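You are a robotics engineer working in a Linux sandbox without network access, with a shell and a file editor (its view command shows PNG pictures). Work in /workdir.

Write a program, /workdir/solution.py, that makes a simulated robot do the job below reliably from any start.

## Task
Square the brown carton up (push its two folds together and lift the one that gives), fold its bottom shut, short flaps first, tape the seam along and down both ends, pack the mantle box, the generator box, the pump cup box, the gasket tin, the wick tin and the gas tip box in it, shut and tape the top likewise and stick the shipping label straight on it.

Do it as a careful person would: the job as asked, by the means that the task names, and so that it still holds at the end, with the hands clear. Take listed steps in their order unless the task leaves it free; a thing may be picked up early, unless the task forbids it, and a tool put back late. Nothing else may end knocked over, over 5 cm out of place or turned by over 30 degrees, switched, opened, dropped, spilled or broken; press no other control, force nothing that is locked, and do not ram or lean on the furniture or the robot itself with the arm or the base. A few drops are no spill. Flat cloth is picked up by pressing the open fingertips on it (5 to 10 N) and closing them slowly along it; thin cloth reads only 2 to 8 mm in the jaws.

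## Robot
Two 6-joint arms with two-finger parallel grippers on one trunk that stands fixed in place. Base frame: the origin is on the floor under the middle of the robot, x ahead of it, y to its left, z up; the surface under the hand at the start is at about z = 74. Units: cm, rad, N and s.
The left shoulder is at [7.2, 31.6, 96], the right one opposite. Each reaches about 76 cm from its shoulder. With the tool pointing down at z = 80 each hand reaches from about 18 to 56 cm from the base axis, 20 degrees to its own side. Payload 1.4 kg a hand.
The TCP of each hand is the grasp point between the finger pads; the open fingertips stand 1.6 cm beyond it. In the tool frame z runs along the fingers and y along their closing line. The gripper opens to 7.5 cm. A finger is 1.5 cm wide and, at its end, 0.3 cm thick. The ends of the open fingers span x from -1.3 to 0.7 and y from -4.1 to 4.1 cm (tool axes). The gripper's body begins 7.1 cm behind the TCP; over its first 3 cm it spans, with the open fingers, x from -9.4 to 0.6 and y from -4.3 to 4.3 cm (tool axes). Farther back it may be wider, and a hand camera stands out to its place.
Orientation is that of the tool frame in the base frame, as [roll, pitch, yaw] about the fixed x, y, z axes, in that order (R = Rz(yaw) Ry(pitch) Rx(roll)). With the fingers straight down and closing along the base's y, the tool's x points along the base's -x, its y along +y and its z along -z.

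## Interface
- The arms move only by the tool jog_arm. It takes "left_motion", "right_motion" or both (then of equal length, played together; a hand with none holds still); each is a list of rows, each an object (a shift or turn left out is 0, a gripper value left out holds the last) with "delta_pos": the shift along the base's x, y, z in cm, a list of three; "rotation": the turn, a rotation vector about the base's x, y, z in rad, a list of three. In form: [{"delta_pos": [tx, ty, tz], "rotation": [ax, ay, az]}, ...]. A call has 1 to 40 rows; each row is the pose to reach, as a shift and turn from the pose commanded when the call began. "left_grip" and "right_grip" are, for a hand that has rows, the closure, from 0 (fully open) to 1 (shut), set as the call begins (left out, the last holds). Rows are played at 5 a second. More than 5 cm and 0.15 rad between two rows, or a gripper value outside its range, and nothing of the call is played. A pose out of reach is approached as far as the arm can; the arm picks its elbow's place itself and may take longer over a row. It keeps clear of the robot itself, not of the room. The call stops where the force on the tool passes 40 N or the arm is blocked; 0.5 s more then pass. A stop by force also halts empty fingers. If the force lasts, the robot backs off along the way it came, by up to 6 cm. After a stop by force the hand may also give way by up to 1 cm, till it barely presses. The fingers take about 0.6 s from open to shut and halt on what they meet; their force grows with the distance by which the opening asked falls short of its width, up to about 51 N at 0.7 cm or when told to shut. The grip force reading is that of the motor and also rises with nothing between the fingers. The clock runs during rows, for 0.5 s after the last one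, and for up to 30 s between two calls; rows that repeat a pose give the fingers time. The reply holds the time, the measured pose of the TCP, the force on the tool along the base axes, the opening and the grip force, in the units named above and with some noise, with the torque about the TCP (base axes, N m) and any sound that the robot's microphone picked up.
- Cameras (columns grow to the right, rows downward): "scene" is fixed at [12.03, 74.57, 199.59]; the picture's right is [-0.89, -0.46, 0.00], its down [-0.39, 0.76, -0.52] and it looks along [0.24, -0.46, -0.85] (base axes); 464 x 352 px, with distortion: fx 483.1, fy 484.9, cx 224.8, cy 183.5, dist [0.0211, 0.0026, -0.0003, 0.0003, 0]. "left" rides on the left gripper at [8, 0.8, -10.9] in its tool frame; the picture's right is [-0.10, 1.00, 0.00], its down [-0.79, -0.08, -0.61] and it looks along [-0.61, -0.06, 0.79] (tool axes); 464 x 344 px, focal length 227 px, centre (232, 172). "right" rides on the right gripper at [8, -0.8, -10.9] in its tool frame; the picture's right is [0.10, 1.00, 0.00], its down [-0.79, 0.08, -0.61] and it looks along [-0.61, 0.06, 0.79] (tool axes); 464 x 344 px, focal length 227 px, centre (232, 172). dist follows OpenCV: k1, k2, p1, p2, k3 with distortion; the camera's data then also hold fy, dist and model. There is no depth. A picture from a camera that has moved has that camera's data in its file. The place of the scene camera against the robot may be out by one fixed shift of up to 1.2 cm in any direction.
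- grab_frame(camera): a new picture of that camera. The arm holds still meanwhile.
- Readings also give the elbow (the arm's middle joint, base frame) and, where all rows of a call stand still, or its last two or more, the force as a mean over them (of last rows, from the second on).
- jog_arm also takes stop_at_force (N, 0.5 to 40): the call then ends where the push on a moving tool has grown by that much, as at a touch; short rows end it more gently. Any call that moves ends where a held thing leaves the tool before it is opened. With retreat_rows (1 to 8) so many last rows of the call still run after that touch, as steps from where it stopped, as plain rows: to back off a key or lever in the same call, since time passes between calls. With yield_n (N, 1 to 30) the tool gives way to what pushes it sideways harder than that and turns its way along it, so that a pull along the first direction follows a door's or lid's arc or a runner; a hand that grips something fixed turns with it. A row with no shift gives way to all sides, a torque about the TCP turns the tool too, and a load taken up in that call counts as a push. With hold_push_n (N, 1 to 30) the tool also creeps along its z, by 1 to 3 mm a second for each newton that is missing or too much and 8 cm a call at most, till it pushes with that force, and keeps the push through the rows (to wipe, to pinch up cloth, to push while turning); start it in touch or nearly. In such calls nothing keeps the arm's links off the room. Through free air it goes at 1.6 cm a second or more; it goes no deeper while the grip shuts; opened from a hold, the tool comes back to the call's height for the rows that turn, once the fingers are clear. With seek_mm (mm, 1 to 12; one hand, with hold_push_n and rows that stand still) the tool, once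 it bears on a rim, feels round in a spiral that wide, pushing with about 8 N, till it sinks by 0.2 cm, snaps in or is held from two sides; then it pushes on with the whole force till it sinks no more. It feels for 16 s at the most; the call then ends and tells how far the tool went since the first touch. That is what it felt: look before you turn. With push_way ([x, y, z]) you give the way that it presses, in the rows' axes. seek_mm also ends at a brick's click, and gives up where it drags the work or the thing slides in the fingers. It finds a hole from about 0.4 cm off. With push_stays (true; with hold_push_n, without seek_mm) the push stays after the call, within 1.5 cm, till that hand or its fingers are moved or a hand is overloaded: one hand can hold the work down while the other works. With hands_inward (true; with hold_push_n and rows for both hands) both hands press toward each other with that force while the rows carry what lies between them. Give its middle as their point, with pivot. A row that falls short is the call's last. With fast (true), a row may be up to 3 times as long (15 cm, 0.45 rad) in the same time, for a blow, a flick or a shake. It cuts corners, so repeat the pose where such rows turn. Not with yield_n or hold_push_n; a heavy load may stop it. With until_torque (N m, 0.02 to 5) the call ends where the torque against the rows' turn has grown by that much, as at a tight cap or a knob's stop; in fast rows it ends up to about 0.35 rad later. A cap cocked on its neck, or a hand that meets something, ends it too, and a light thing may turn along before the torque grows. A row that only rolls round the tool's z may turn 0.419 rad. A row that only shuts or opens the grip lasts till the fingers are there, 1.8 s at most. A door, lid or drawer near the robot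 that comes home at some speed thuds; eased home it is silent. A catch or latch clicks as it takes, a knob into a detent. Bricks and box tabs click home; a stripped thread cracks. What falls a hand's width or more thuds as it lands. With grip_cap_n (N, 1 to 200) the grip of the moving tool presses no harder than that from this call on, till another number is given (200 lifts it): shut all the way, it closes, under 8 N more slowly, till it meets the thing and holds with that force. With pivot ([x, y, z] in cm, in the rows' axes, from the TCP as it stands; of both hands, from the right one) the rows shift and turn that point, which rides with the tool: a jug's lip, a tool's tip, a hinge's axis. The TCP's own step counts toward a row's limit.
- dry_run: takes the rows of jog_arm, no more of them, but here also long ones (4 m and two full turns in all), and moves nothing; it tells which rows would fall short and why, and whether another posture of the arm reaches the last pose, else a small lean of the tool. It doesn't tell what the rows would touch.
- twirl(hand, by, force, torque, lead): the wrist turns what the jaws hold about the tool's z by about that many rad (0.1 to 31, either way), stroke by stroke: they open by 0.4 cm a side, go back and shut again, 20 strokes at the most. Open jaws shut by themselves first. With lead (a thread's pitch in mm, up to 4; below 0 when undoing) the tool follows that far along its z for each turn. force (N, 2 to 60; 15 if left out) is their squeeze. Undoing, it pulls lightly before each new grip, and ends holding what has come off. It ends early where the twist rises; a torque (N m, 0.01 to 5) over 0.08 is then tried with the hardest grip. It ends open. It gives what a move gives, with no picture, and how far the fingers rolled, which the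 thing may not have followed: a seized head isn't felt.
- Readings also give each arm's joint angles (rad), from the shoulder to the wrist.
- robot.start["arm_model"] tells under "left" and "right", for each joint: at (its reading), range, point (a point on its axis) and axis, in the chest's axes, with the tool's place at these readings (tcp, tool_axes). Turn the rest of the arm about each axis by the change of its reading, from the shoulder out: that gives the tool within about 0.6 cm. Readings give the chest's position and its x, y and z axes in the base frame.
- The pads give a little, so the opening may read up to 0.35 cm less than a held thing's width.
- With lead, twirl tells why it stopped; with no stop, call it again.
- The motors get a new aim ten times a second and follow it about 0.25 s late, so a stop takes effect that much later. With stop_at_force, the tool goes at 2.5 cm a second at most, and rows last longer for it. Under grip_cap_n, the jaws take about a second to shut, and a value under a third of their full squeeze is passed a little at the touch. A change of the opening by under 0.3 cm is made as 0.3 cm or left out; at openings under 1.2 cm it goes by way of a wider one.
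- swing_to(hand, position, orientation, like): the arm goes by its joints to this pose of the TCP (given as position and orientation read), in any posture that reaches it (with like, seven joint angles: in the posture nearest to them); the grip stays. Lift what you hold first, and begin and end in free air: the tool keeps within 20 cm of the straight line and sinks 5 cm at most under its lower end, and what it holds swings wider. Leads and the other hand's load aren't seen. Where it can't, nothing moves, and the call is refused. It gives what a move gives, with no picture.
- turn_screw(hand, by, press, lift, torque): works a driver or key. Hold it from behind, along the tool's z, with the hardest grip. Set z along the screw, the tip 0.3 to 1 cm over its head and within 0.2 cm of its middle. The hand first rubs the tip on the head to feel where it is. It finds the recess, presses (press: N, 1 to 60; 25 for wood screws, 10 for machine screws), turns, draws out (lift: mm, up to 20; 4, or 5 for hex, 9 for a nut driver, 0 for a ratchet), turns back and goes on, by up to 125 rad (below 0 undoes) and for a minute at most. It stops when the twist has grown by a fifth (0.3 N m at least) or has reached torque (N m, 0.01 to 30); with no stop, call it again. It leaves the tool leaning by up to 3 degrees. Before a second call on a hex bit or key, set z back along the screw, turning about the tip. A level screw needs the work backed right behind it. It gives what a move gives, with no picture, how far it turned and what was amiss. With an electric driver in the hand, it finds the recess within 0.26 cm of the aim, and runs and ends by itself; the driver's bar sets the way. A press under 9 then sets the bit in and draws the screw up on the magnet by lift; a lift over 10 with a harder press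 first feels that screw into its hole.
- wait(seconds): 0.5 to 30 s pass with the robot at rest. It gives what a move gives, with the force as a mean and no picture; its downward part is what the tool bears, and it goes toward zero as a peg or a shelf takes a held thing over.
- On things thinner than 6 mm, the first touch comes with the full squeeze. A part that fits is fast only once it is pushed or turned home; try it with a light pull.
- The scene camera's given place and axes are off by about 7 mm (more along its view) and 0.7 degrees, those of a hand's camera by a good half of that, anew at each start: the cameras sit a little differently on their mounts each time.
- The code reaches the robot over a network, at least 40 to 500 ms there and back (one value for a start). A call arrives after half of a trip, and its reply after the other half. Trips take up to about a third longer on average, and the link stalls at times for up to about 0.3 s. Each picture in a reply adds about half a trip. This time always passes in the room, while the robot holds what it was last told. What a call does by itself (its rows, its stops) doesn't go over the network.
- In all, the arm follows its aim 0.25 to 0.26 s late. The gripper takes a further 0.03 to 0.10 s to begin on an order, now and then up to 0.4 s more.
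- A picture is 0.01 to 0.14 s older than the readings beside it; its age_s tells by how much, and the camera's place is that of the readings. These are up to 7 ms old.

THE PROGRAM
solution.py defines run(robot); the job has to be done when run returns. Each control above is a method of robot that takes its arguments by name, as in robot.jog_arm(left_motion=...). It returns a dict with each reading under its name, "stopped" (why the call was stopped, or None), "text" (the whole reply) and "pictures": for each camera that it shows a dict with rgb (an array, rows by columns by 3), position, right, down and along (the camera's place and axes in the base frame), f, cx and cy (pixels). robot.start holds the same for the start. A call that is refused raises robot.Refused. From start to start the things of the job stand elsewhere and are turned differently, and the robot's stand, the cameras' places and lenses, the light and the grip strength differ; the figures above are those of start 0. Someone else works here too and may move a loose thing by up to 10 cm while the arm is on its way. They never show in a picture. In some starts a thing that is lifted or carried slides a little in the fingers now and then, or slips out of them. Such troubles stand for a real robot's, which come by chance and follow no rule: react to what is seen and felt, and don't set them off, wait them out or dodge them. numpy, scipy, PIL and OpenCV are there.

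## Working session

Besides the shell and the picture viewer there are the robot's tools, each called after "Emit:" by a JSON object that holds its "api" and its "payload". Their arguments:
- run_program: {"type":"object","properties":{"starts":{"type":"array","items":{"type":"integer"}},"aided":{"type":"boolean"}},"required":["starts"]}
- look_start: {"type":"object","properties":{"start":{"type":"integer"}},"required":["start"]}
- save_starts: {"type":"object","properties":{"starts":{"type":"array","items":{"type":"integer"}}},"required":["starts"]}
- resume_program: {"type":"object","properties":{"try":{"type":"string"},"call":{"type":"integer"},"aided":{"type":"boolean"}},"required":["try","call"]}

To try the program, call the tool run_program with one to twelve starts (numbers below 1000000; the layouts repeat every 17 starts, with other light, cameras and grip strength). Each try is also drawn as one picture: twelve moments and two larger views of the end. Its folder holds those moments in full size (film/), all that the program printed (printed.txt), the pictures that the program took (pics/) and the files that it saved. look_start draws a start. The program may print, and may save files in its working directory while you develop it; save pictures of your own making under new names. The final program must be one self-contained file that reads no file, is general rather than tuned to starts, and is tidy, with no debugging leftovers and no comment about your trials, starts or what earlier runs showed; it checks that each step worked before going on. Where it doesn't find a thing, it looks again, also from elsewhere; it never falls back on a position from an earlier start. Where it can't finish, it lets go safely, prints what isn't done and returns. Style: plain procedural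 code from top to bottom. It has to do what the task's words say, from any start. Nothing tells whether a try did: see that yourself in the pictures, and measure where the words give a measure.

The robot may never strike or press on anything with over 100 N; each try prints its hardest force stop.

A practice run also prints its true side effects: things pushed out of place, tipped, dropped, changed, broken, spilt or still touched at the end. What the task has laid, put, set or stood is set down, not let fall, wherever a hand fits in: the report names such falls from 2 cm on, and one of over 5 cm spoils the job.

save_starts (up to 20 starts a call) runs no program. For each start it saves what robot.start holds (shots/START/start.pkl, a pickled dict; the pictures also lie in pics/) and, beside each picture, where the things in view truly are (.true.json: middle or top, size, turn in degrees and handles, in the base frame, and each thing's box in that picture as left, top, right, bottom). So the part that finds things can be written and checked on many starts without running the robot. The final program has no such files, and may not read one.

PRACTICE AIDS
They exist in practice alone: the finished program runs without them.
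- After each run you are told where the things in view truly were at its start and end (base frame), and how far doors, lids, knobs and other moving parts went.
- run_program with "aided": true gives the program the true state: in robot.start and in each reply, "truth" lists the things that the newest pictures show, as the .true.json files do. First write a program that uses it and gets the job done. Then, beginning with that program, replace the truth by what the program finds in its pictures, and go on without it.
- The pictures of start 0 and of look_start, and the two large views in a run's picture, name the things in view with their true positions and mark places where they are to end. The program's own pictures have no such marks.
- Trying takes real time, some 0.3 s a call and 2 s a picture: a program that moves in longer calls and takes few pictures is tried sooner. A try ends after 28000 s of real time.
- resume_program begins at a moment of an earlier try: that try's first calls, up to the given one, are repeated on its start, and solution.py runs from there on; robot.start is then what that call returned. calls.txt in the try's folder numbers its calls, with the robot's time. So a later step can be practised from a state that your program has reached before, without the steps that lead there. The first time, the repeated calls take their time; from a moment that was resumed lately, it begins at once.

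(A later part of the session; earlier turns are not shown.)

```bash
cd /workdir; cat p/p1*.py p/p2*.py
```

```text
"""Set up a flat carton, tape its bottom, pack the order, tape its top and label it.

Lengths are in cm, forces in N, angles in degrees (joint angles in rad). A pose is a point and a matrix whose
columns are the tool's axes; a waypoint is a pose, optionally with the force that the hand is to exert there.
"""
import math

import cv2
import numpy as np

X, Y, Z = np.eye(3)
ZERO = np.zeros(3)
SIDE = {'left': 1.0, 'right': -1.0}
TABLE = 74.0
BOARD = 75.2                      # top of the two boards
HALF_LENGTH, HALF_WIDTH, HEIGHT = 11.0, 7.5, 10.1      # inside of the carton
FLAP, CARD = 7.5, 0.35


class Trouble(Exception):
    """A step did not work."""


# ---------------------------------------------------------------- geometry

def vec(*values):
    return np.array(values, float)


def unit(v):
    return v / np.linalg.norm(v)


def level(v):
    return v * (1, 1, 0)


def sin(degrees):
    return math.sin(math.radians(degrees))


def cos(degrees):
    return math.cos(math.radians(degrees))


def cross(a, b):
    return vec(a[1] * b[2] - a[2] * b[1], a[2] * b[0] - a[0] * b[2], a[0] * b[1] - a[1] * b[0])


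def rotation(vector):
    return cv2.Rodrigues(np.asarray(vector, float))[0]


def turn(axis, degrees):
    return rotation(unit(axis) * math.radians(degrees))


def between(A, B):
    """Rotation vector that takes the axes A to the axes B."""
    return cv2.Rodrigues(B @ A.T)[0].ravel()


def tool(z, x):
    """Axes with the given z, and with x as near to the given one as can be."""
    z = unit(z)
    x = unit(x - z * (x @ z))
    return np.array([x, cross(z, x), z]).T


def tilted(toward, degrees):
    """Straight down, leant toward a level direction."""
    return toward * sin(degrees) - Z * cos(degrees)


def direction(degrees):
    return vec(cos(degrees), sin(degrees), 0)


def heading(v):
    return math.degrees(math.atan2(v[1], v[0]))


def wrapped(angle, period=360):
    return (angle + period / 2) % period - period / 2


# ---------------------------------------------------------------- the arms

LOW = vec(-2.58, -1.536, 0.27, -1.536, 0.035, -2.06)
HIGH = vec(3.02, 2.06, 3.054, 1.536, 3.107, 2.06)
UPPER_ARM, FOREARM, FOREARM_ANGLE = 26.4, math.hypot(24.5, 6), math.atan2(6, 24.5)
FLANGE = np.array([-Z, Y, X]).T
STIFFNESS = vec(80, 80, 80, 10, 10, 10)                      # of the motors, N m / rad
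FRICTION = vec(4.5, 13, 9, 5, 5, 7) / 1000                   # lag that it causes, rad
FLEX = np.radians([0.06, 0.06, 0.05, 0.25, 0.75, 0.65])      # give behind the encoders, rad / N m
PLAY = np.radians([0, 0.06, 0.02, 0.16, 0.15, 0.06])
LINK_WEIGHTS = vec(14.4, 9.6, 4.6, 3.9, 7.4)
HAND_CAPSULES = np.array([[4.01, -6.49, -3.39, -8.55, 5.74, -0.46, 0.21], [-4.43, 0.57, -7.07, -2.34, 0.46, -16.74, 0.73],
                          [3.52, 1.25, -8.02, 11.33, 0.02, -11.65, 0.6], [-6, -10.24, -11.95, -0.4, 7.65, -9.77, 0.85],
                          [1.47, -1.59, 7.25, -6.7, -4.31, -4.29, 0.54], [-10.36, -5.82, -10.33, -13.29, 4.26, -13.87, 0.59]])

joint_error = {hand: np.zeros(6) for hand in SIDE}           # true angle less its reading, found by calibrate()
base_error = {hand: ZERO for hand in SIDE}                   # shift of the whole arm, likewise
mount_error = {hand: np.zeros(6) for hand in SIDE}           # shift and turn of the hand's camera, likewise


def shoulder(hand):
    return vec(6, 30 * SIDE[hand], 96) + base_error[hand]


def outward(hand, p):
    return unit(level(p - shoulder(hand)))


def forward(hand, q):
    """TCP, tool axes, and a point on and the axis of each joint."""
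    s = SIDE[hand]
    chain = [(shoulder(hand), -s * Z, q[0]), (2 * X, Y, q[1]), (UPPER_ARM * Z, Y, q[2] - math.pi / 2),
             (vec(24.5, 0, 6), Y, q[3]), (7.4 * X, s * Z, q[4] - math.pi / 2), (ZERO, -s * X, q[5])]
    p, R, points, axes = ZERO, np.eye(3), [], []
    for offset, axis, angle in chain:
        p = p + R @ offset
        points.append(p)
        axes.append(R @ axis)
        R = R @ rotation(axis * angle)
    return p + R @ vec(16.63, 0, -4.4), R @ FLANGE, np.array(points), np.array(axes)


def inverse(hand, p, R):
    """Joint angles for a pose; the elbow's goes on below its limit where the pose is too far."""
    s = SIDE[hand]
    d = p - 16.63 * R[:, 2] - 4.4 * R[:, 0] - shoulder(hand)
    swing = math.atan2(d[1], d[0])
    M = rotation(-swing * Z) @ R @ FLANGE.T
    pitch = math.atan2(-M[2, 0], M[0, 0])
    r, z = math.hypot(d[0], d[1]) - 2 - 7.4 * math.cos(pitch), d[2] + 7.4 * math.sin(pitch)
    c = (r * r + z * z - UPPER_ARM ** 2 - FOREARM ** 2) / (2 * UPPER_ARM * FOREARM)
    bend = math.acos(max(c, -1)) if c < 1 else 3 * (1 - c)
    lift = math.atan2(r, z) - math.atan2(FOREARM * math.sin(bend), UPPER_ARM + FOREARM * math.cos(bend))
    elbow = bend + FOREARM_ANGLE
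    return vec(-s * swing, lift, elbow, wrapped(pitch - lift - elbow + math.pi / 2, 2 * math.pi),
               math.pi / 2 + s * math.asin(min(1, max(-1, M[1, 0]))), -s * math.atan2(-M[1, 2], M[1, 1]))


def jacobian(hand, q):
    """Joint torques per unit of force (N) and torque (N m) at the TCP."""
    p, _, points, axes = forward(hand, q)
    return np.hstack([np.cross(axes, p - points) / 100, axes])


def own_weight(hand, q):
    """Joint torques from the arm's weight."""
    p, R, points, axes = forward(hand, q)
    centres = np.vstack([(points[1:4] + points[2:5]) / 2, points[4], p + R @ vec(-3.5, 0, -10)])
    moments = (centres - points[:, None]) * (np.triu(np.ones((6, 5)), -1) * LINK_WEIGHTS)[..., None]
    return (axes * np.cross(moments.sum(1), -Z)).sum(1) / 100


def give(torques):
    return FLEX * torques + PLAY * np.tanh(torques / 0.05)


def stand_room(hand, q):
    """How far the camera and the wrist stay off the robot's stand, beyond what the controller insists on."""
    p, R, points, _ = forward(hand, q)
    parts = np.vstack([p + R @ vec(8, 0, -10.9), points[3:5]]) - base_error[hand]
    return (np.hypot(np.maximum(parts[:, 0] - 14.7, 0), np.maximum(parts[:, 2] - 85, 0)) - (4.3, 6.3, 5.4)).min()


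def margin(hand, p, R, *_):
    """How far a pose stays inside the joints' ranges and off the robot's stand, in rad or tens of cm."""
    q = inverse(hand, p, R)
    read = q - joint_error[hand]
    joints = np.minimum(np.minimum(q, read) - LOW, HIGH - np.maximum(q, read))
    joints[2] *= 0.25 if joints[2] > 0 else 1
    return min(joints.min(), stand_room(hand, read) / 10)


def lean(hand, p, R, wanted=0.09):
    """The axes R, leant away from the shoulder by as little as it takes to reach p."""
    options = [turn(cross(outward(hand, p), Z), angle) @ R for angle in range(0, 62, 2)]
    for A in options:
        if margin(hand, p, A) > wanted:
            return A
    return max(options, key=lambda A: margin(hand, p, A))


def clearance(poses):
    """Room between the two arms, at commanded poses, beyond what the controller insists on."""
    parts = []
    for hand, (p, R, *_) in poses.items():
        p, joints = p - base_error[hand], forward(hand, inverse(hand, p, R))[2] - base_error[hand]
        mirror = vec(1, SIDE[hand], 1)
        parts.append((np.vstack([p + HAND_CAPSULES[:, :3] * mirror @ R.T, joints[1:4]]),
                      np.vstack([p + HAND_CAPSULES[:, 3:6] * mirror @ R.T, joints[2:5]]),
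                      np.r_[HAND_CAPSULES[:, 6], 5.72, 4.06, 2.71]))
    (a, b, r1), (c, d, r2) = parts
    u, v, w = (b - a)[:, None], d - c, a[:, None] - c
    uu, uv, vv, uw, vw = ((m * n).sum(-1) for m, n in ((u, u), (u, v), (v, v), (u, w), (v, w)))
    s = np.clip((uv * vw - vv * uw) / (uu * vv - uv * uv + 1e-9), 0, 1)
    t = np.clip((uv * s + vw) / vv, 0, 1)
    s = np.clip((uv * t - uw) / uu, 0, 1)
    return (np.linalg.norm(w + s[..., None] * u - t[..., None] * v, axis=-1) - r1[:, None] - r2).min()


# ---------------------------------------------------------------- moving

OPEN = 7.5
MOST_LAG = 7.0                    # farther behind its command than this, an arm soon counts as blocked
TIP = vec(-0.3, 0, 1.55)          # end of the shut fingers, in the tool's axes
link = {}                         # the robot and its newest reply
command, aim = {}, {}             # per hand: the pose last commanded, and the true waypoint that it was to bring about
lag, bias = {}, {}                # per hand: joint angles added to commands against friction and what else is missed
load = {hand: (0, ZERO, ZERO) for hand in SIDE}              # weight held, its centre, and the point that does the pushing
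borne = {hand: 0.0 for hand in SIDE}                         # as much of that weight as the hand has taken up


def readings(hand):
    return np.delete(link['reply'][hand + '_joint angles'], 2)


def width(hand):
    return link['reply'][hand + '_gripper_width']


def torques(hand, q, R, force):
    """What the joints give to exert a force and bear the load."""
    _, centre, tip = load[hand]
    weight = borne[hand] * Z
    return jacobian(hand, q) @ np.r_[force + weight, (cross(R @ centre, weight) + cross(R @ tip, force)) / 100]


def strain(hand):
    """Joint torques as the motors' lag behind their command shows them."""
    behind = inverse(hand, *command[hand]) - readings(hand)
    return STIFFNESS * (behind - np.clip(behind, -0.7 * FRICTION, 0.7 * FRICTION))


def pose(hand):
    """Where the hand truly is."""
    q = readings(hand)
    return forward(hand, q + joint_error[hand] + give(own_weight(hand, q) - strain(hand)))[:2]


def effort(hand):
    """The force that the hand exerts."""
    q = readings(hand)
    R = forward(hand, q)[1]
    idle = torques(hand, q, R, ZERO)
    J = np.array([torques(hand, q, R, axis) - idle for axis in np.eye(3)]).T
    doubt = STIFFNESS * FRICTION
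    return np.linalg.lstsq(J / doubt[:, None], (strain(hand) - idle) / doubt, rcond=None)[0]


def restart(hand):
    """Take the hand's present pose as its command, as the robot does after a stop."""
    command[hand] = forward(hand, readings(hand))[:2]
    aim[hand] = pose(hand) + (ZERO,)
    lag[hand], bias[hand], borne[hand] = np.zeros(6), np.zeros(6), 0.0


def blend(a, b, part):
    """The pose or waypoint that lies a part of the way from a to b."""
    return (a[0] + part * (b[0] - a[0]), rotation(part * between(a[1], b[1])) @ a[1],
            *[f + part * (g - f) for f, g in zip(a[2:], b[2:])])


def divide(start, goals, shift, angle):
    """Steps from start through the goals (each a pose or waypoint per hand), none longer than given."""
    steps = []
    for goal in goals:
        count = math.ceil(max(1e-6, *[max(np.linalg.norm(b[0] - a[0]) / shift, np.linalg.norm(between(a[1], b[1])) / angle,
                                          *[np.linalg.norm(g - f) / 1.8 for f, g in zip(a[2:], b[2:])])
                                      for a, b in ((start[hand], goal[hand]) for hand in goal)]))
        steps += [{hand: blend(start[hand], goal[hand], k / count) for hand in goal} for k in range(1, count + 1)]
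        start = goal
    return steps


def command_for(hand, waypoint):
    """The pose to command next so that the soft arm truly comes to the waypoint."""
    p, R, force = waypoint
    q = inverse(hand, p, R)
    lag[hand] = np.clip(lag[hand] + 4 * (q - inverse(hand, *aim[hand][:2])), -FRICTION, FRICTION)
    borne[hand] += np.clip(load[hand][0] - borne[hand], -0.7, 0.7)
    aim[hand] = waypoint
    given = torques(hand, q, R, force)
    given *= MOST_LAG / max(MOST_LAG, 100 * np.linalg.norm(jacobian(hand, q)[:, :3].T @ (given / STIFFNESS)))
    q = q - joint_error[hand] - give(own_weight(hand, q) - given) + given / STIFFNESS + lag[hand] + bias[hand]
    return forward(hand, np.clip(q, LOW + 0.005, HIGH - 0.005))[:2]


def move(paths, step=2.6, angle=0.08, jaws=None, hold=0, **options):
    """Take one hand or both through as many waypoints each. Tells whether they got through without a stop."""
    goals = [{hand: (*w, ZERO)[:3] for hand, w in zip(paths, ways)} for ways in zip(*paths.values())]
    steps = divide(aim, goals, step, angle)
    if min(margin(hand, *w) for one in steps for hand, w in one.items()) < -0.12:
        raise Trouble('a pose is out of reach')
    poses = [{hand: command_for(hand, w) for hand, w in one.items()} for one in steps + steps[-1:] * hold]
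    poses = divide(command, poses, 4.8, 0.145)
    for first in range(0, len(poses), 40):
        call = dict(options, **{hand + '_grip': float(1 - opening / OPEN) for hand, opening in (jaws or {}).items()})
        for hand in paths:
            p, R = command[hand]
            call[hand + '_motion'] = [{'delta_pos': (one[hand][0] - p).tolist(), 'rotation': between(R, one[hand][1]).tolist()}
                                      for one in poses[first:first + 40]]
        reply = link['reply'] = link['robot'].jog_arm(**call)
        command.update(poses[first:first + 40][-1])
        if reply['stopped']:
            for hand in SIDE:
                restart(hand)
            return False
        if 'row %d:' % len(poses[first:first + 40]) in reply['text']:
            for hand in paths:
                if hand + ' hand out of reach' in reply['text']:
                    restart(hand)
            return False
    return True


def go(hand, *waypoints, jaws=None, **options):
    return move({hand: waypoints}, jaws=None if jaws is None else {hand: jaws}, **options)


def grip(hand, opening, hold=3, **options):
    return go(hand, aim[hand], jaws=opening, hold=hold, **options)


def settle(hand, tolerance=0.12):
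    """In free air, correct what the hand has fallen short of its aim."""
    for _ in range(2):
        p, R = pose(hand)
        if np.linalg.norm(p - aim[hand][0]) < tolerance:
            return
        miss = inverse(hand, *aim[hand][:2]) - inverse(hand, p, R)
        push = np.where(np.abs(miss) > 0.002, np.sign(miss) * FRICTION, lag[hand])
        bias[hand] = bias[hand] + np.where(push * lag[hand] > 0, miss, 0)
        lag[hand] = push
        go(hand, aim[hand], hold=1)


def tipped(p, R, force=ZERO):
    """The waypoint that puts the fingertips, or the middle between them, at p."""
    return p - R @ TIP, R, force


def leaning(hand, p, R, force=ZERO):
    """The same, with the axes leant as far as reaching there takes."""
    return tipped(p, lean(hand, p - R @ TIP, R), force)


def both(*stages, **options):
    """Move both hands; each stage is a function that gives a hand's waypoint."""
    return move({hand: [stage(hand) for stage in stages] for hand in SIDE}, **options)


def by_joints(hand, *poses, count=6):
    """Waypoints from the first of the poses through the others, evenly spaced in the joints."""
    angles = [inverse(hand, *one[:2]) for one in poses]
    return [forward(hand, a + (b - a) * k / count)[:2] for a, b in zip(angles, angles[1:]) for k in range(1, count + 1)]


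def parked(hand):
    return vec(32, 28 * SIDE[hand], 103), tool(vec(0.35, -0.2 * SIDE[hand], -1), -X)


def swing(goals, **options):
    """Move hands quickly by their joints; goals holds as many poses for each."""
    return move({hand: by_joints(hand, aim[hand], *poses) for hand, poses in goals.items()}, step=3.5, angle=0.12, **options)
```

```bash
cd /workdir; cat p/p3*.py p/p4*.py p/p5*.py
```

```text
# ---------------------------------------------------------------- pictures

FOCAL, CENTRE = 227.2, vec(231.5, 171.5)
MOUNT = {hand: (vec(8.0, 0.8 * s, -10.93), tool(vec(-0.6093, -0.0598 * s, 0.7907), vec(-0.0977 * s, 0.9952, 0)))
         for hand, s in SIDE.items()}
FINGER_ENDS = np.array([[0.6, -3.9, 1.5], [0.6, 3.86, 1.5]])          # of the open jaws, in the tool's axes
MARK = vec(46.5, 24, 75)
OWN_HAND = np.array([[168, 128], [186, 148], [182, 235], [275, 235], [275, 148], [292, 125], [320, 150], [400, 205],
                     [435, 260], [464, 344], [0, 344], [20, 265], [60, 210], [140, 152]])

white = {hand: np.zeros(2) for hand in SIDE}                 # each camera's colour cast


def make_view(hand, picture, jaws_open=True):
    """A picture with the joint readings that it was taken at and a mask of what the hand leaves free."""
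    place, axes = MOUNT[hand]
    R = np.array([picture[key] for key in ('right', 'down', 'along')]).T @ axes.T
    q = inverse(hand, np.array(picture['position']) - R @ place + base_error[hand], R)
    rgb = np.asarray(picture['rgb'], np.uint8)
    free = np.ones(rgb.shape[:2], np.uint8)
    cv2.fillPoly(free, [OWN_HAND], 0)
    if not jaws_open:
        free[125:, 100:364] = 0
    view = {'hand': hand, 'q': q + give(own_weight(hand, q)), 'rgb': rgb, 'free': free}
    view['camera'] = camera_pose(view)
    return view


def mounted(hand):
    """The camera's place and axes in the tool's."""
    return MOUNT[hand][0] + mount_error[hand][:3], MOUNT[hand][1] @ rotation(mount_error[hand][3:])


def camera_pose(view):
    p, R = forward(view['hand'], view['q'] + joint_error[view['hand']])[:2]
    place, axes = mounted(view['hand'])
    return p + R @ place, R @ axes


def project(camera, points):
    """Pixels of points; those behind the camera land far outside the picture."""
    local = (points - camera[0]) @ camera[1]
    return np.where(local[..., 2:] > 1, CENTRE + FOCAL * local[..., :2] / np.maximum(local[..., 2:], 1), -9999)


def sample(image, pixels):
    """Values of an image at an array of pixels with two leading axes; 0 outside."""
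    return cv2.remap(image, pixels.astype(np.float32), None, cv2.INTER_LINEAR)


def features(view):
    """Rays to and descriptors of the distinct points of a picture."""
    points, codes = cv2.SIFT_create(0, 3, 0.015).detectAndCompute(cv2.cvtColor(view['rgb'], cv2.COLOR_RGB2GRAY), view['free'])
    if len(points) < 2:
        return np.zeros((2, 3)) + Z, np.zeros((2, 128))
    rays = np.c_[(np.array([point.pt for point in points]) - 0.25 - CENTRE) / FOCAL, np.ones(len(points))]
    return rays / np.linalg.norm(rays, axis=1, keepdims=True), np.sqrt(codes / codes.sum(1, keepdims=True))


def epipolar(cameras, pairs):
    """By how many pixels each pair of rays misses meeting."""
    i, j, a, b = pairs
    places, axes = (np.array(part) for part in zip(*cameras))
    a, b, base = np.einsum('nij,nj->ni', axes[i], a), np.einsum('nij,nj->ni', axes[j], b), places[j] - places[i]
    return FOCAL * (np.cross(a, b) * base).sum(1) / np.sqrt((np.cross(base, a) ** 2 + np.cross(base, b) ** 2).sum(1))


def match(views):
    """Pairs of rays from two views that seem to show the same point."""
    found = [features(view) for view in views]
    parts = []
    for i, (rays, codes) in enumerate(found):
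        for j, (other_rays, other_codes) in enumerate(found[:i]):
            unlike = 1 - codes @ other_codes.T
            best, two = unlike.argmin(1), np.partition(unlike, 1, axis=1)
            sure = (two[:, 0] < 0.6 * two[:, 1]) & (unlike.argmin(0)[best] == np.arange(len(best)))
            parts.append((np.full(sure.sum(), i), np.full(sure.sum(), j), rays[sure], other_rays[best[sure]]))
    pairs = [np.concatenate(part) for part in zip(*parts)]
    near = np.abs(epipolar([view['camera'] for view in views], pairs)) < 28
    return [part[near] for part in pairs]


def finger_ends(views):
    """Pixels of the two fingertips, which stay dark while the background changes."""
    bright = np.percentile([view['rgb'].max(2) for view in views], 85, axis=0).astype(np.float32)
    ends = []
    for column, row in project(MOUNT[views[0]['hand']], FINGER_ENDS).round().astype(int):
        patch = cv2.resize(bright[row - 16:row + 24, column - 20:column + 20], None, fx=4, fy=4)
        dark = patch < (np.percentile(patch, 3) + np.median(patch[:60])) / 2
        _, parts, sizes, _ = cv2.connectedComponentsWithStats(dark.astype(np.uint8))
        rows, columns = np.nonzero(parts == 1 + sizes[1:, cv2.CC_STAT_AREA].argmax())
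        ends.append((column - 20.375 + columns[rows < rows.min() + 12].mean() / 4, row - 16.375 + rows.min() / 4))
    return np.array(ends)


def improve(misses, x, prior, spread, scale, trust):
    """One robust Gauss-Newton step. misses(x) are in pixels; those far beyond the scale count little."""
    r = misses(x)
    J = np.array([(misses(x + 1e-4 * spread * e) - r) / 1e-4 for e in np.eye(len(x))]).T
    weights = trust / scale ** 2 / (1 + (r / scale) ** 2) ** 2
    return x - spread * np.linalg.solve(J.T @ (J * weights[:, None]) + np.eye(len(x)), J.T @ (weights * r) + (x - prior) / spread)


def look(hand):
    picture = link['robot'].grab_frame(camera=hand)['pictures'][hand]
    return make_view(hand, picture, width(hand) > OPEN - 0.5)


def viewpoint(hand, target, offset):
    """A pose that puts the camera at an offset from the target and shows that clear of the fingers."""
    for nearer in (0, 3, 6, 9, 12):
        place = target + offset - nearer * outward(hand, target + offset)
        sight = tool(target - place, -outward(hand, target) - Z)
        R = turn(sight[:, 1], 17) @ sight
        if margin(hand, place - R @ MOUNT[hand][0], R) > 0.06:
            break
    return place - R @ MOUNT[hand][0], R


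def watch(target, hands=SIDE, offset=vec(-16, 19, 26)):
    """Views of a place, each hand's from its own side."""
    swing({hand: [viewpoint(hand, target, offset * (1, SIDE[hand], 1))] for hand in hands}, jaws=dict.fromkeys(hands, OPEN), hold=3)
    for hand in hands:
        if np.linalg.norm(pose(hand)[0] - aim[hand][0]) > 1:
            restart(hand)
    return [look(hand) for hand in hands]


def adopt(errors):
    """Set the errors of both arms. The readings are true, or nearly so, at one mark on the table."""
    for hand, values in zip(SIDE, errors.reshape(2, -1)):
        joint_error[hand], mount_error[hand], base_error[hand] = values[:6], values[6:12], ZERO
        mark = MARK * (1, SIDE[hand], 1)
        q = inverse(hand, mark, tool(-Z, -X))
        base_error[hand] = mark + values[12:] - forward(hand, q + values[:6] + give(own_weight(hand, q)))[0]


def calibrate(views):
    """Find the errors of the joints' readings and of the cameras' mounts from how the views agree."""
    pairs = match(views)
    if len(pairs[0]) < 200:
        raise Trouble('the pictures show too little to calibrate the arms')
    ends = {hand: finger_ends([view for view in views if view['hand'] == hand]) for hand in SIDE}

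    def misses(errors):
        adopt(errors)
        tips = [project(mounted(hand), FINGER_ENDS) - ends[hand] for hand in SIDE]
        return np.r_[epipolar([camera_pose(view) for view in views], pairs), np.tile(np.ravel(tips), 40) / 2]

    spread = np.tile(np.r_[np.radians([0.3, 0.3, 0.3, 2, 1.7, 2]), [0.25] * 3, [0.004] * 3, [0.2] * 3], 2)
    errors = np.zeros(len(spread))
    for scale in (20, 14, 10, 6, 4, 3, 2, 1.5, 1, 1):
        errors = improve(misses, errors, 0, spread, scale, 0.08)
    agreed = np.median(np.abs(misses(errors))) < 1.5
    for hand in SIDE:
        command[hand] = (command[hand][0] + base_error[hand], command[hand][1])
        aim[hand] = pose(hand) + (ZERO,)
    for view in views:
        view['camera'] = camera_pose(view)
    if not agreed:
        raise Trouble('the views do not agree')


# ---------------------------------------------------------------- finding things

HUES = {'tan': (57, 24, 0.16), 'red': (5, 24, 0.25), 'blue': (-125, 45, 0.13), 'green': (135, 35, 0.14),
        'yellow': (81, 11, 0.55), 'orange': (58, 18, 0.75)}          # hue, its tolerance, least saturation


def ramp(values, middle, span):
    return np.clip((values - middle) / span + 0.5, 0, 1)


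def tones(view):
    return np.log(cv2.GaussianBlur(view['rgb'].astype(np.float32), (0, 0), 0.7) + 8)


def balance(views):
    """Take each camera's colour cast from the greys that fill most of its pictures."""
    for hand in SIDE:
        chroma = -np.diff(np.vstack([tones(view)[view['free'] > 0][::11] for view in views if view['hand'] == hand]))
        for radius in (0.25, 0.15, 0.1, 0.08, 0.08):
            white[hand] = np.median(chroma[np.linalg.norm(chroma - white[hand], axis=1) < radius], axis=0)


def colour_map(view, colour):
    """How well each pixel has the colour, from 0 to 1."""
    if view.get('map for') != colour:
        tone = tones(view)
        a, b = np.moveaxis(-np.diff(tone) - white[view['hand']].astype(np.float32), 2, 0)
        saturation = np.hypot(a, b)
        if colour in HUES:
            hue, tolerance, least = HUES[colour]
            off = np.abs(wrapped(np.degrees(np.arctan2(b, a)) - hue))
            likeness = ramp(saturation, least, 0.6 * least) * ramp(-off, -tolerance, 0.6 * tolerance)
        else:
            wood = tone[..., 1][colour_map(view, 'tan') * view['free'] > 0.5]
            light = tone[..., 1] - (np.percentile(wood, 65) if len(wood) > 500 else np.median(tone[..., 1]))
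            shade = {'white': ramp(light, 0.22, 0.15), 'black': ramp(-light, 0.4, 0.3), 'plain': 1}[colour]
            likeness = ramp(-saturation, -0.16, 0.1) * shade
        view['map'], view['map for'] = likeness, colour
    return view['map']


def edge_maps(view, colour, blur):
    """The slope of the colour's map, and the strength of any edges by twice their direction."""
    if 'edges' not in view:
        tone = tones(view)
        planes = np.dstack([tone.mean(2), -1.5 * np.diff(tone)])
        dx, dy = (cv2.Sobel(planes, -1, i, 1 - i, scale=1 / 8) for i in (1, 0))
        doubled = np.dstack([(dx * dx - dy * dy).sum(2), 2 * (dx * dy).sum(2)])
        size = np.linalg.norm(doubled, axis=2, keepdims=True) ** 0.5
        view['edges'] = doubled / (size + 0.01) / (size + 0.07)
    if view.get('maps for') != (colour, blur):
        slopes = [cv2.Sobel(colour_map(view, colour), -1, i, 1 - i, scale=1 / 8) for i in (1, 0)]
        maps = np.dstack(slopes + [0.35 * view['edges']]) * view['free'][..., None]
        view['maps'], view['maps for'] = cv2.GaussianBlur(maps, (0, 0), blur) * np.float32(2.5 * math.hypot(blur, 1)), (colour, blur)
    return view['maps']


def covered(rays, corners, faces, before=np.inf):
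    """Which rays meet one of the faces before so many of their lengths; all as seen from the camera."""
    hidden = np.zeros(len(rays), bool)
    for face in faces:
        v = corners[face]
        sides = np.cross(v, np.roll(v, -1, 0))
        normal = sides.sum(0)
        depth = normal @ v[0]
        hidden |= (rays @ sides.T * depth > 0).all(1) & (abs(depth) < before * np.abs(rays @ normal) + 1e-9)
    return hidden


def fit(model, x, spread, views, colour, rounds=16):
    """Fit a model, which maps parameters to corners and faces, to the views.

    Gives the parameters and how well the model's edges are borne out, which is about 1 at best.
    """
    x, scatter, random = np.array(x, float), np.diag(np.square(spread)), np.random.default_rng(0)
    prior = x.copy()
    corners, faces = model(x)
    edges = {tuple(sorted(pair)) for face in faces for pair in zip(face, face[1:] + face[:1])}
    spacing = sum(np.linalg.norm(corners[i] - corners[j]) for i, j in edges) / 220
    spots = [(i, j, (k + 0.5) / n) for i, j in edges
             for n in [math.ceil(np.linalg.norm(corners[i] - corners[j]) / spacing)] for k in range(n)]
    first, second, part = (np.array(column) for column in zip(*spots))
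    for blur in np.repeat([5, 3, 1.7, 0.8], rounds // 4):
        tries = np.vstack([x, random.multivariate_normal(x, scatter, 50 + 25 * len(x))])
        shapes = np.array([model(one)[0] for one in tries])
        along = shapes[:, second] - shapes[:, first]
        points = shapes[:, first] + along * part[:, None]
        scores, count = np.zeros(len(tries)), 30
        for view in views:
            place = view['camera'][0]
            rays = points[0] - place
            seen = sample(view['free'], project(view['camera'], points[:1]))[0] > 0
            if seen.sum() < 10:
                continue
            seen &= ~covered(rays, shapes[0] - place, faces, 0.985)
            across = np.cross(along[0, seen], rays[seen])
            across *= 0.008 * np.linalg.norm(rays[seen], axis=1, keepdims=True) / np.linalg.norm(across, axis=1, keepdims=True)
            inward = 1.0 * covered(rays[seen] + across, shapes[0] - place, faces) - covered(rays[seen] - across, shapes[0] - place, faces)
            pixels = project(view['camera'], points[:, seen])
            tangent = project(view['camera'], points[:, seen] + 0.01 * along[:, seen]) - pixels
            dx, dy = np.moveaxis(tangent / (np.linalg.norm(tangent, axis=2, keepdims=True) + 1e-9), 2, 0)
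            maps = np.moveaxis(sample(edge_maps(view, colour, blur), pixels), 2, 0)
            scores += (inward * (maps[0] * dy - maps[1] * dx) + maps[2] * (dy * dy - dx * dx) - 2 * maps[3] * dx * dy).sum(1) / 2
            count += seen.sum()
        scores = scores / count - 0.004 * (((tries - prior) / spread) ** 2).sum(1)
        best = tries[np.argsort(-scores)[:len(tries) // 10]]
        scatter = 0.3 * scatter + 0.7 * (best - x).T @ (best - x) / len(best)
        x = best.mean(0)
    return x, scores.max()


def best_fit(model, starts, spread, views, colour, rounds=16):
    return max((fit(model, x, spread, views, colour, rounds) for x in starts), key=lambda found: found[1])


def prism(outline, low, high):
    """Corners and faces of an upright solid."""
    n = len(outline)
    sides = [[k, (k + 1) % n, n + (k + 1) % n, n + k] for k in range(n)]
    return np.vstack([outline + high * Z, outline + low * Z]), [list(range(n))] + (sides if low < high else [])


def rectangle(length, breadth):
    return np.array([[1, 1, 0], [-1, 1, 0], [-1, -1, 0], [1, -1, 0]]) * vec(length, breadth, 0) / 2


def circle(diameter):
    return np.array([[cos(angle), sin(angle), 0] for angle in range(0, 360, 24)]) * diameter / 2


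def joined(*solids):
    starts = np.cumsum([0] + [len(corners) for corners, _ in solids])
    return (np.vstack([corners for corners, _ in solids]),
            [[start + k for k in face] for start, (_, faces) in zip(starts, solids) for face in faces])


def placed(solid):
    """The model of a rigid thing, whose parameters are its x, y, heading and, if given, a change of height."""
    return lambda x: (solid[0] @ turn(Z, x[2]).T + vec(x[0], x[1], sum(x[3:])), solid[1])


CELL = 0.4
GRID = np.dstack(np.meshgrid(np.arange(14, 90, CELL), np.arange(-76, 76, CELL), [0], indexing='ij'))


def overhead(views, colour, height):
    """How well each cell of the grid has the colour, supposing that it lies at the height."""
    total, weight = 0, 0.05
    points = GRID + height * Z
    for view in views:
        pixels, sight = project(view['camera'], points), view['camera'][0] - points
        steep = sample(view['free'], pixels) * (sight[..., 2] / np.linalg.norm(sight, axis=2)) ** 4
        total, weight = total + steep * sample(colour_map(view, colour), pixels), weight + steep
    return (total / weight).astype(np.float32)


def likeliest(plan, outline, headings, allowed=1, rim=1.6):
    """Where and how turned an outline or a solid covers most of a plan, and least around it: x, y and heading."""
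    corners, faces = outline if isinstance(outline, tuple) else prism(outline, 0, 0)
    reach = math.ceil((np.linalg.norm(level(corners), axis=1).max() + rim) / CELL) + 2
    best = []
    for angle in headings:
        inner = np.zeros((2 * reach + 1,) * 2, np.uint8)
        cells = (corners @ turn(Z, angle).T)[:, 1::-1] / CELL + reach
        for face in faces:
            cv2.fillPoly(inner, [cells[face].round().astype(np.int32)], 1)
        around = (cv2.distanceTransform(1 - inner, cv2.DIST_L2, 3) < rim / CELL) & (inner == 0)
        response = cv2.filter2D(plan, -1, inner / inner.sum() - around / around.sum(), borderType=cv2.BORDER_CONSTANT) * allowed
        best.append((*GRID.reshape(-1, 3)[response.argmax(), :2], angle, response.max()))
    return np.array(max(best, key=lambda one: one[3]))


# ---------------------------------------------------------------- the things of the job

ORDER = {'mantle box': ('red', 7, 5, 3), 'generator box': ('blue', 9, 2.6, 2.4), 'pump cup box': ('green', 5, 4, 2.8),
         'gasket tin': ('yellow', 5, 5, 2.4), 'wick tin': ('black', 4.2, 4.2, 3.2), 'gas tip box': ('white', 4.2, 3.6, 2.6)}
ORDER_BOARD, TOOL_BOARD, FLAT, LABEL = rectangle(21, 32), rectangle(35, 30), rectangle(25.1, 37), rectangle(11.4, 7.6)
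FEEDER_TOP, GUN_MIDDLE = 82.7, 78.1

# The gun's red handle and hub as it lies, from its roller. The flat carton's short panel lies along its +y.
GUN = joined(prism(rectangle(12.6, 2.15) + vec(-22.85, 3.08, 0), 76.7, 79.5), prism(circle(7.3) + vec(-10.5, 5.86, 0), 80.45, 80.45))
FLAT_CARTON = joined(prism(rectangle(25.1, 21.75) - 7.625 * Y, 75.2, 75.2), prism(rectangle(24.8, 14.7) + 11.15 * Y, 74.9, 74.9))


def within(centre, radius):
    return np.linalg.norm(GRID[..., :2] - centre[:2], axis=2) < radius


def inside(outline, place, margin=0):
    """The cells of the grid that a rectangle covers, with a margin."""
    return (np.abs((GRID - vec(place[0], place[1], 0)) @ turn(Z, place[2])) <= outline.max(0) + margin).all(2)


def find_item(name, views, allowed):
    colour, length, breadth, height = ORDER[name]
    outline = circle(length) if 'tin' in name else rectangle(length, breadth)
    top = BOARD + height
    guess = likeliest(overhead(views, colour, top - 0.5), outline, [0] if 'tin' in name else range(0, 180, 15), allowed)
    solid = prism(outline, top if colour == 'white' else BOARD, top)
    return best_fit(placed(solid), [np.r_[guess[:2], guess[2] + quarter, 0] for quarter in (0, 90)[:1 + (0 < length - breadth < 1.5)]],
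                    [0.6, 0.6, 8, 0.15], views, colour)


def find_gun(views, allowed):
    guess = likeliest(overhead(views, 'red', 80), GUN, range(-60, 61, 6), allowed)
    return fit(placed(GUN), guess[:3], [0.8, 0.8, 3], views, 'red')


def find_label(views, allowed):
    guess = likeliest(overhead(views, 'white', FEEDER_TOP), LABEL, range(-45, 46, 9), allowed)
    return fit(placed(prism(LABEL, FEEDER_TOP, FEEDER_TOP)), np.r_[guess[:3], 0], [0.7, 0.7, 5, 0.2], views, 'white')


def find_board(outline, views, allowed, headings):
    guess = likeliest(overhead(views, 'tan', BOARD), outline, headings, allowed, rim=2.5)
    return fit(placed(prism(outline, TABLE, BOARD)), guess[:3], [1, 1, 3], views, 'tan')


def find_flat(views, allowed):
    guess = likeliest(overhead(views, 'tan', 75) * allowed, FLAT, range(-90, 90, 4), rim=2.5)
    return best_fit(placed(FLAT_CARTON), [guess[:3], guess[:3] + (0, 0, 180)], [0.8, 0.8, 2.5], views, 'tan')


def sheet_foot(views):
    """How near the instruction sheet comes."""
    sheet = cv2.erode(overhead(views, 'white', TABLE), np.ones((3, 15))) > 0.5
    return GRID[..., 0][sheet & (np.abs(GRID[..., 1]) < 18) & (GRID[..., 0] > 60)].min(initial=80) - CELL


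def open_carton(rim):
    """The model of a standing carton: its x, y, heading and shear, and how far its far, near, left and right flaps are folded."""
    def model(x):
        ahead, left = direction(x[2]), direction(x[2] + 90 + x[3])
        corners, faces = prism(vec(x[0], x[1], 0) + rectangle(22.6, 15.6)[:, :2] @ (ahead, left), TABLE, rim)
        flaps = []
        for (i, j), angle, drop in zip(((3, 0), (1, 2), (0, 1), (2, 3)), x[4:], (CARD, CARD, 0, 0)):
            along = unit(corners[j] - corners[i])
            inward = cross(Z, along)
            a, b = corners[[i, j]] + 0.15 * inward - drop * Z + np.outer((0.3 + drop, -0.3 - drop), along)
            reach = FLAP * (Z * cos(angle) + inward * sin(angle))
            flaps.append((np.array([a, b, b + reach, a + reach]), [[0, 1, 2, 3]]))
        return joined((corners, faces[1:]), *flaps)
    return model
```

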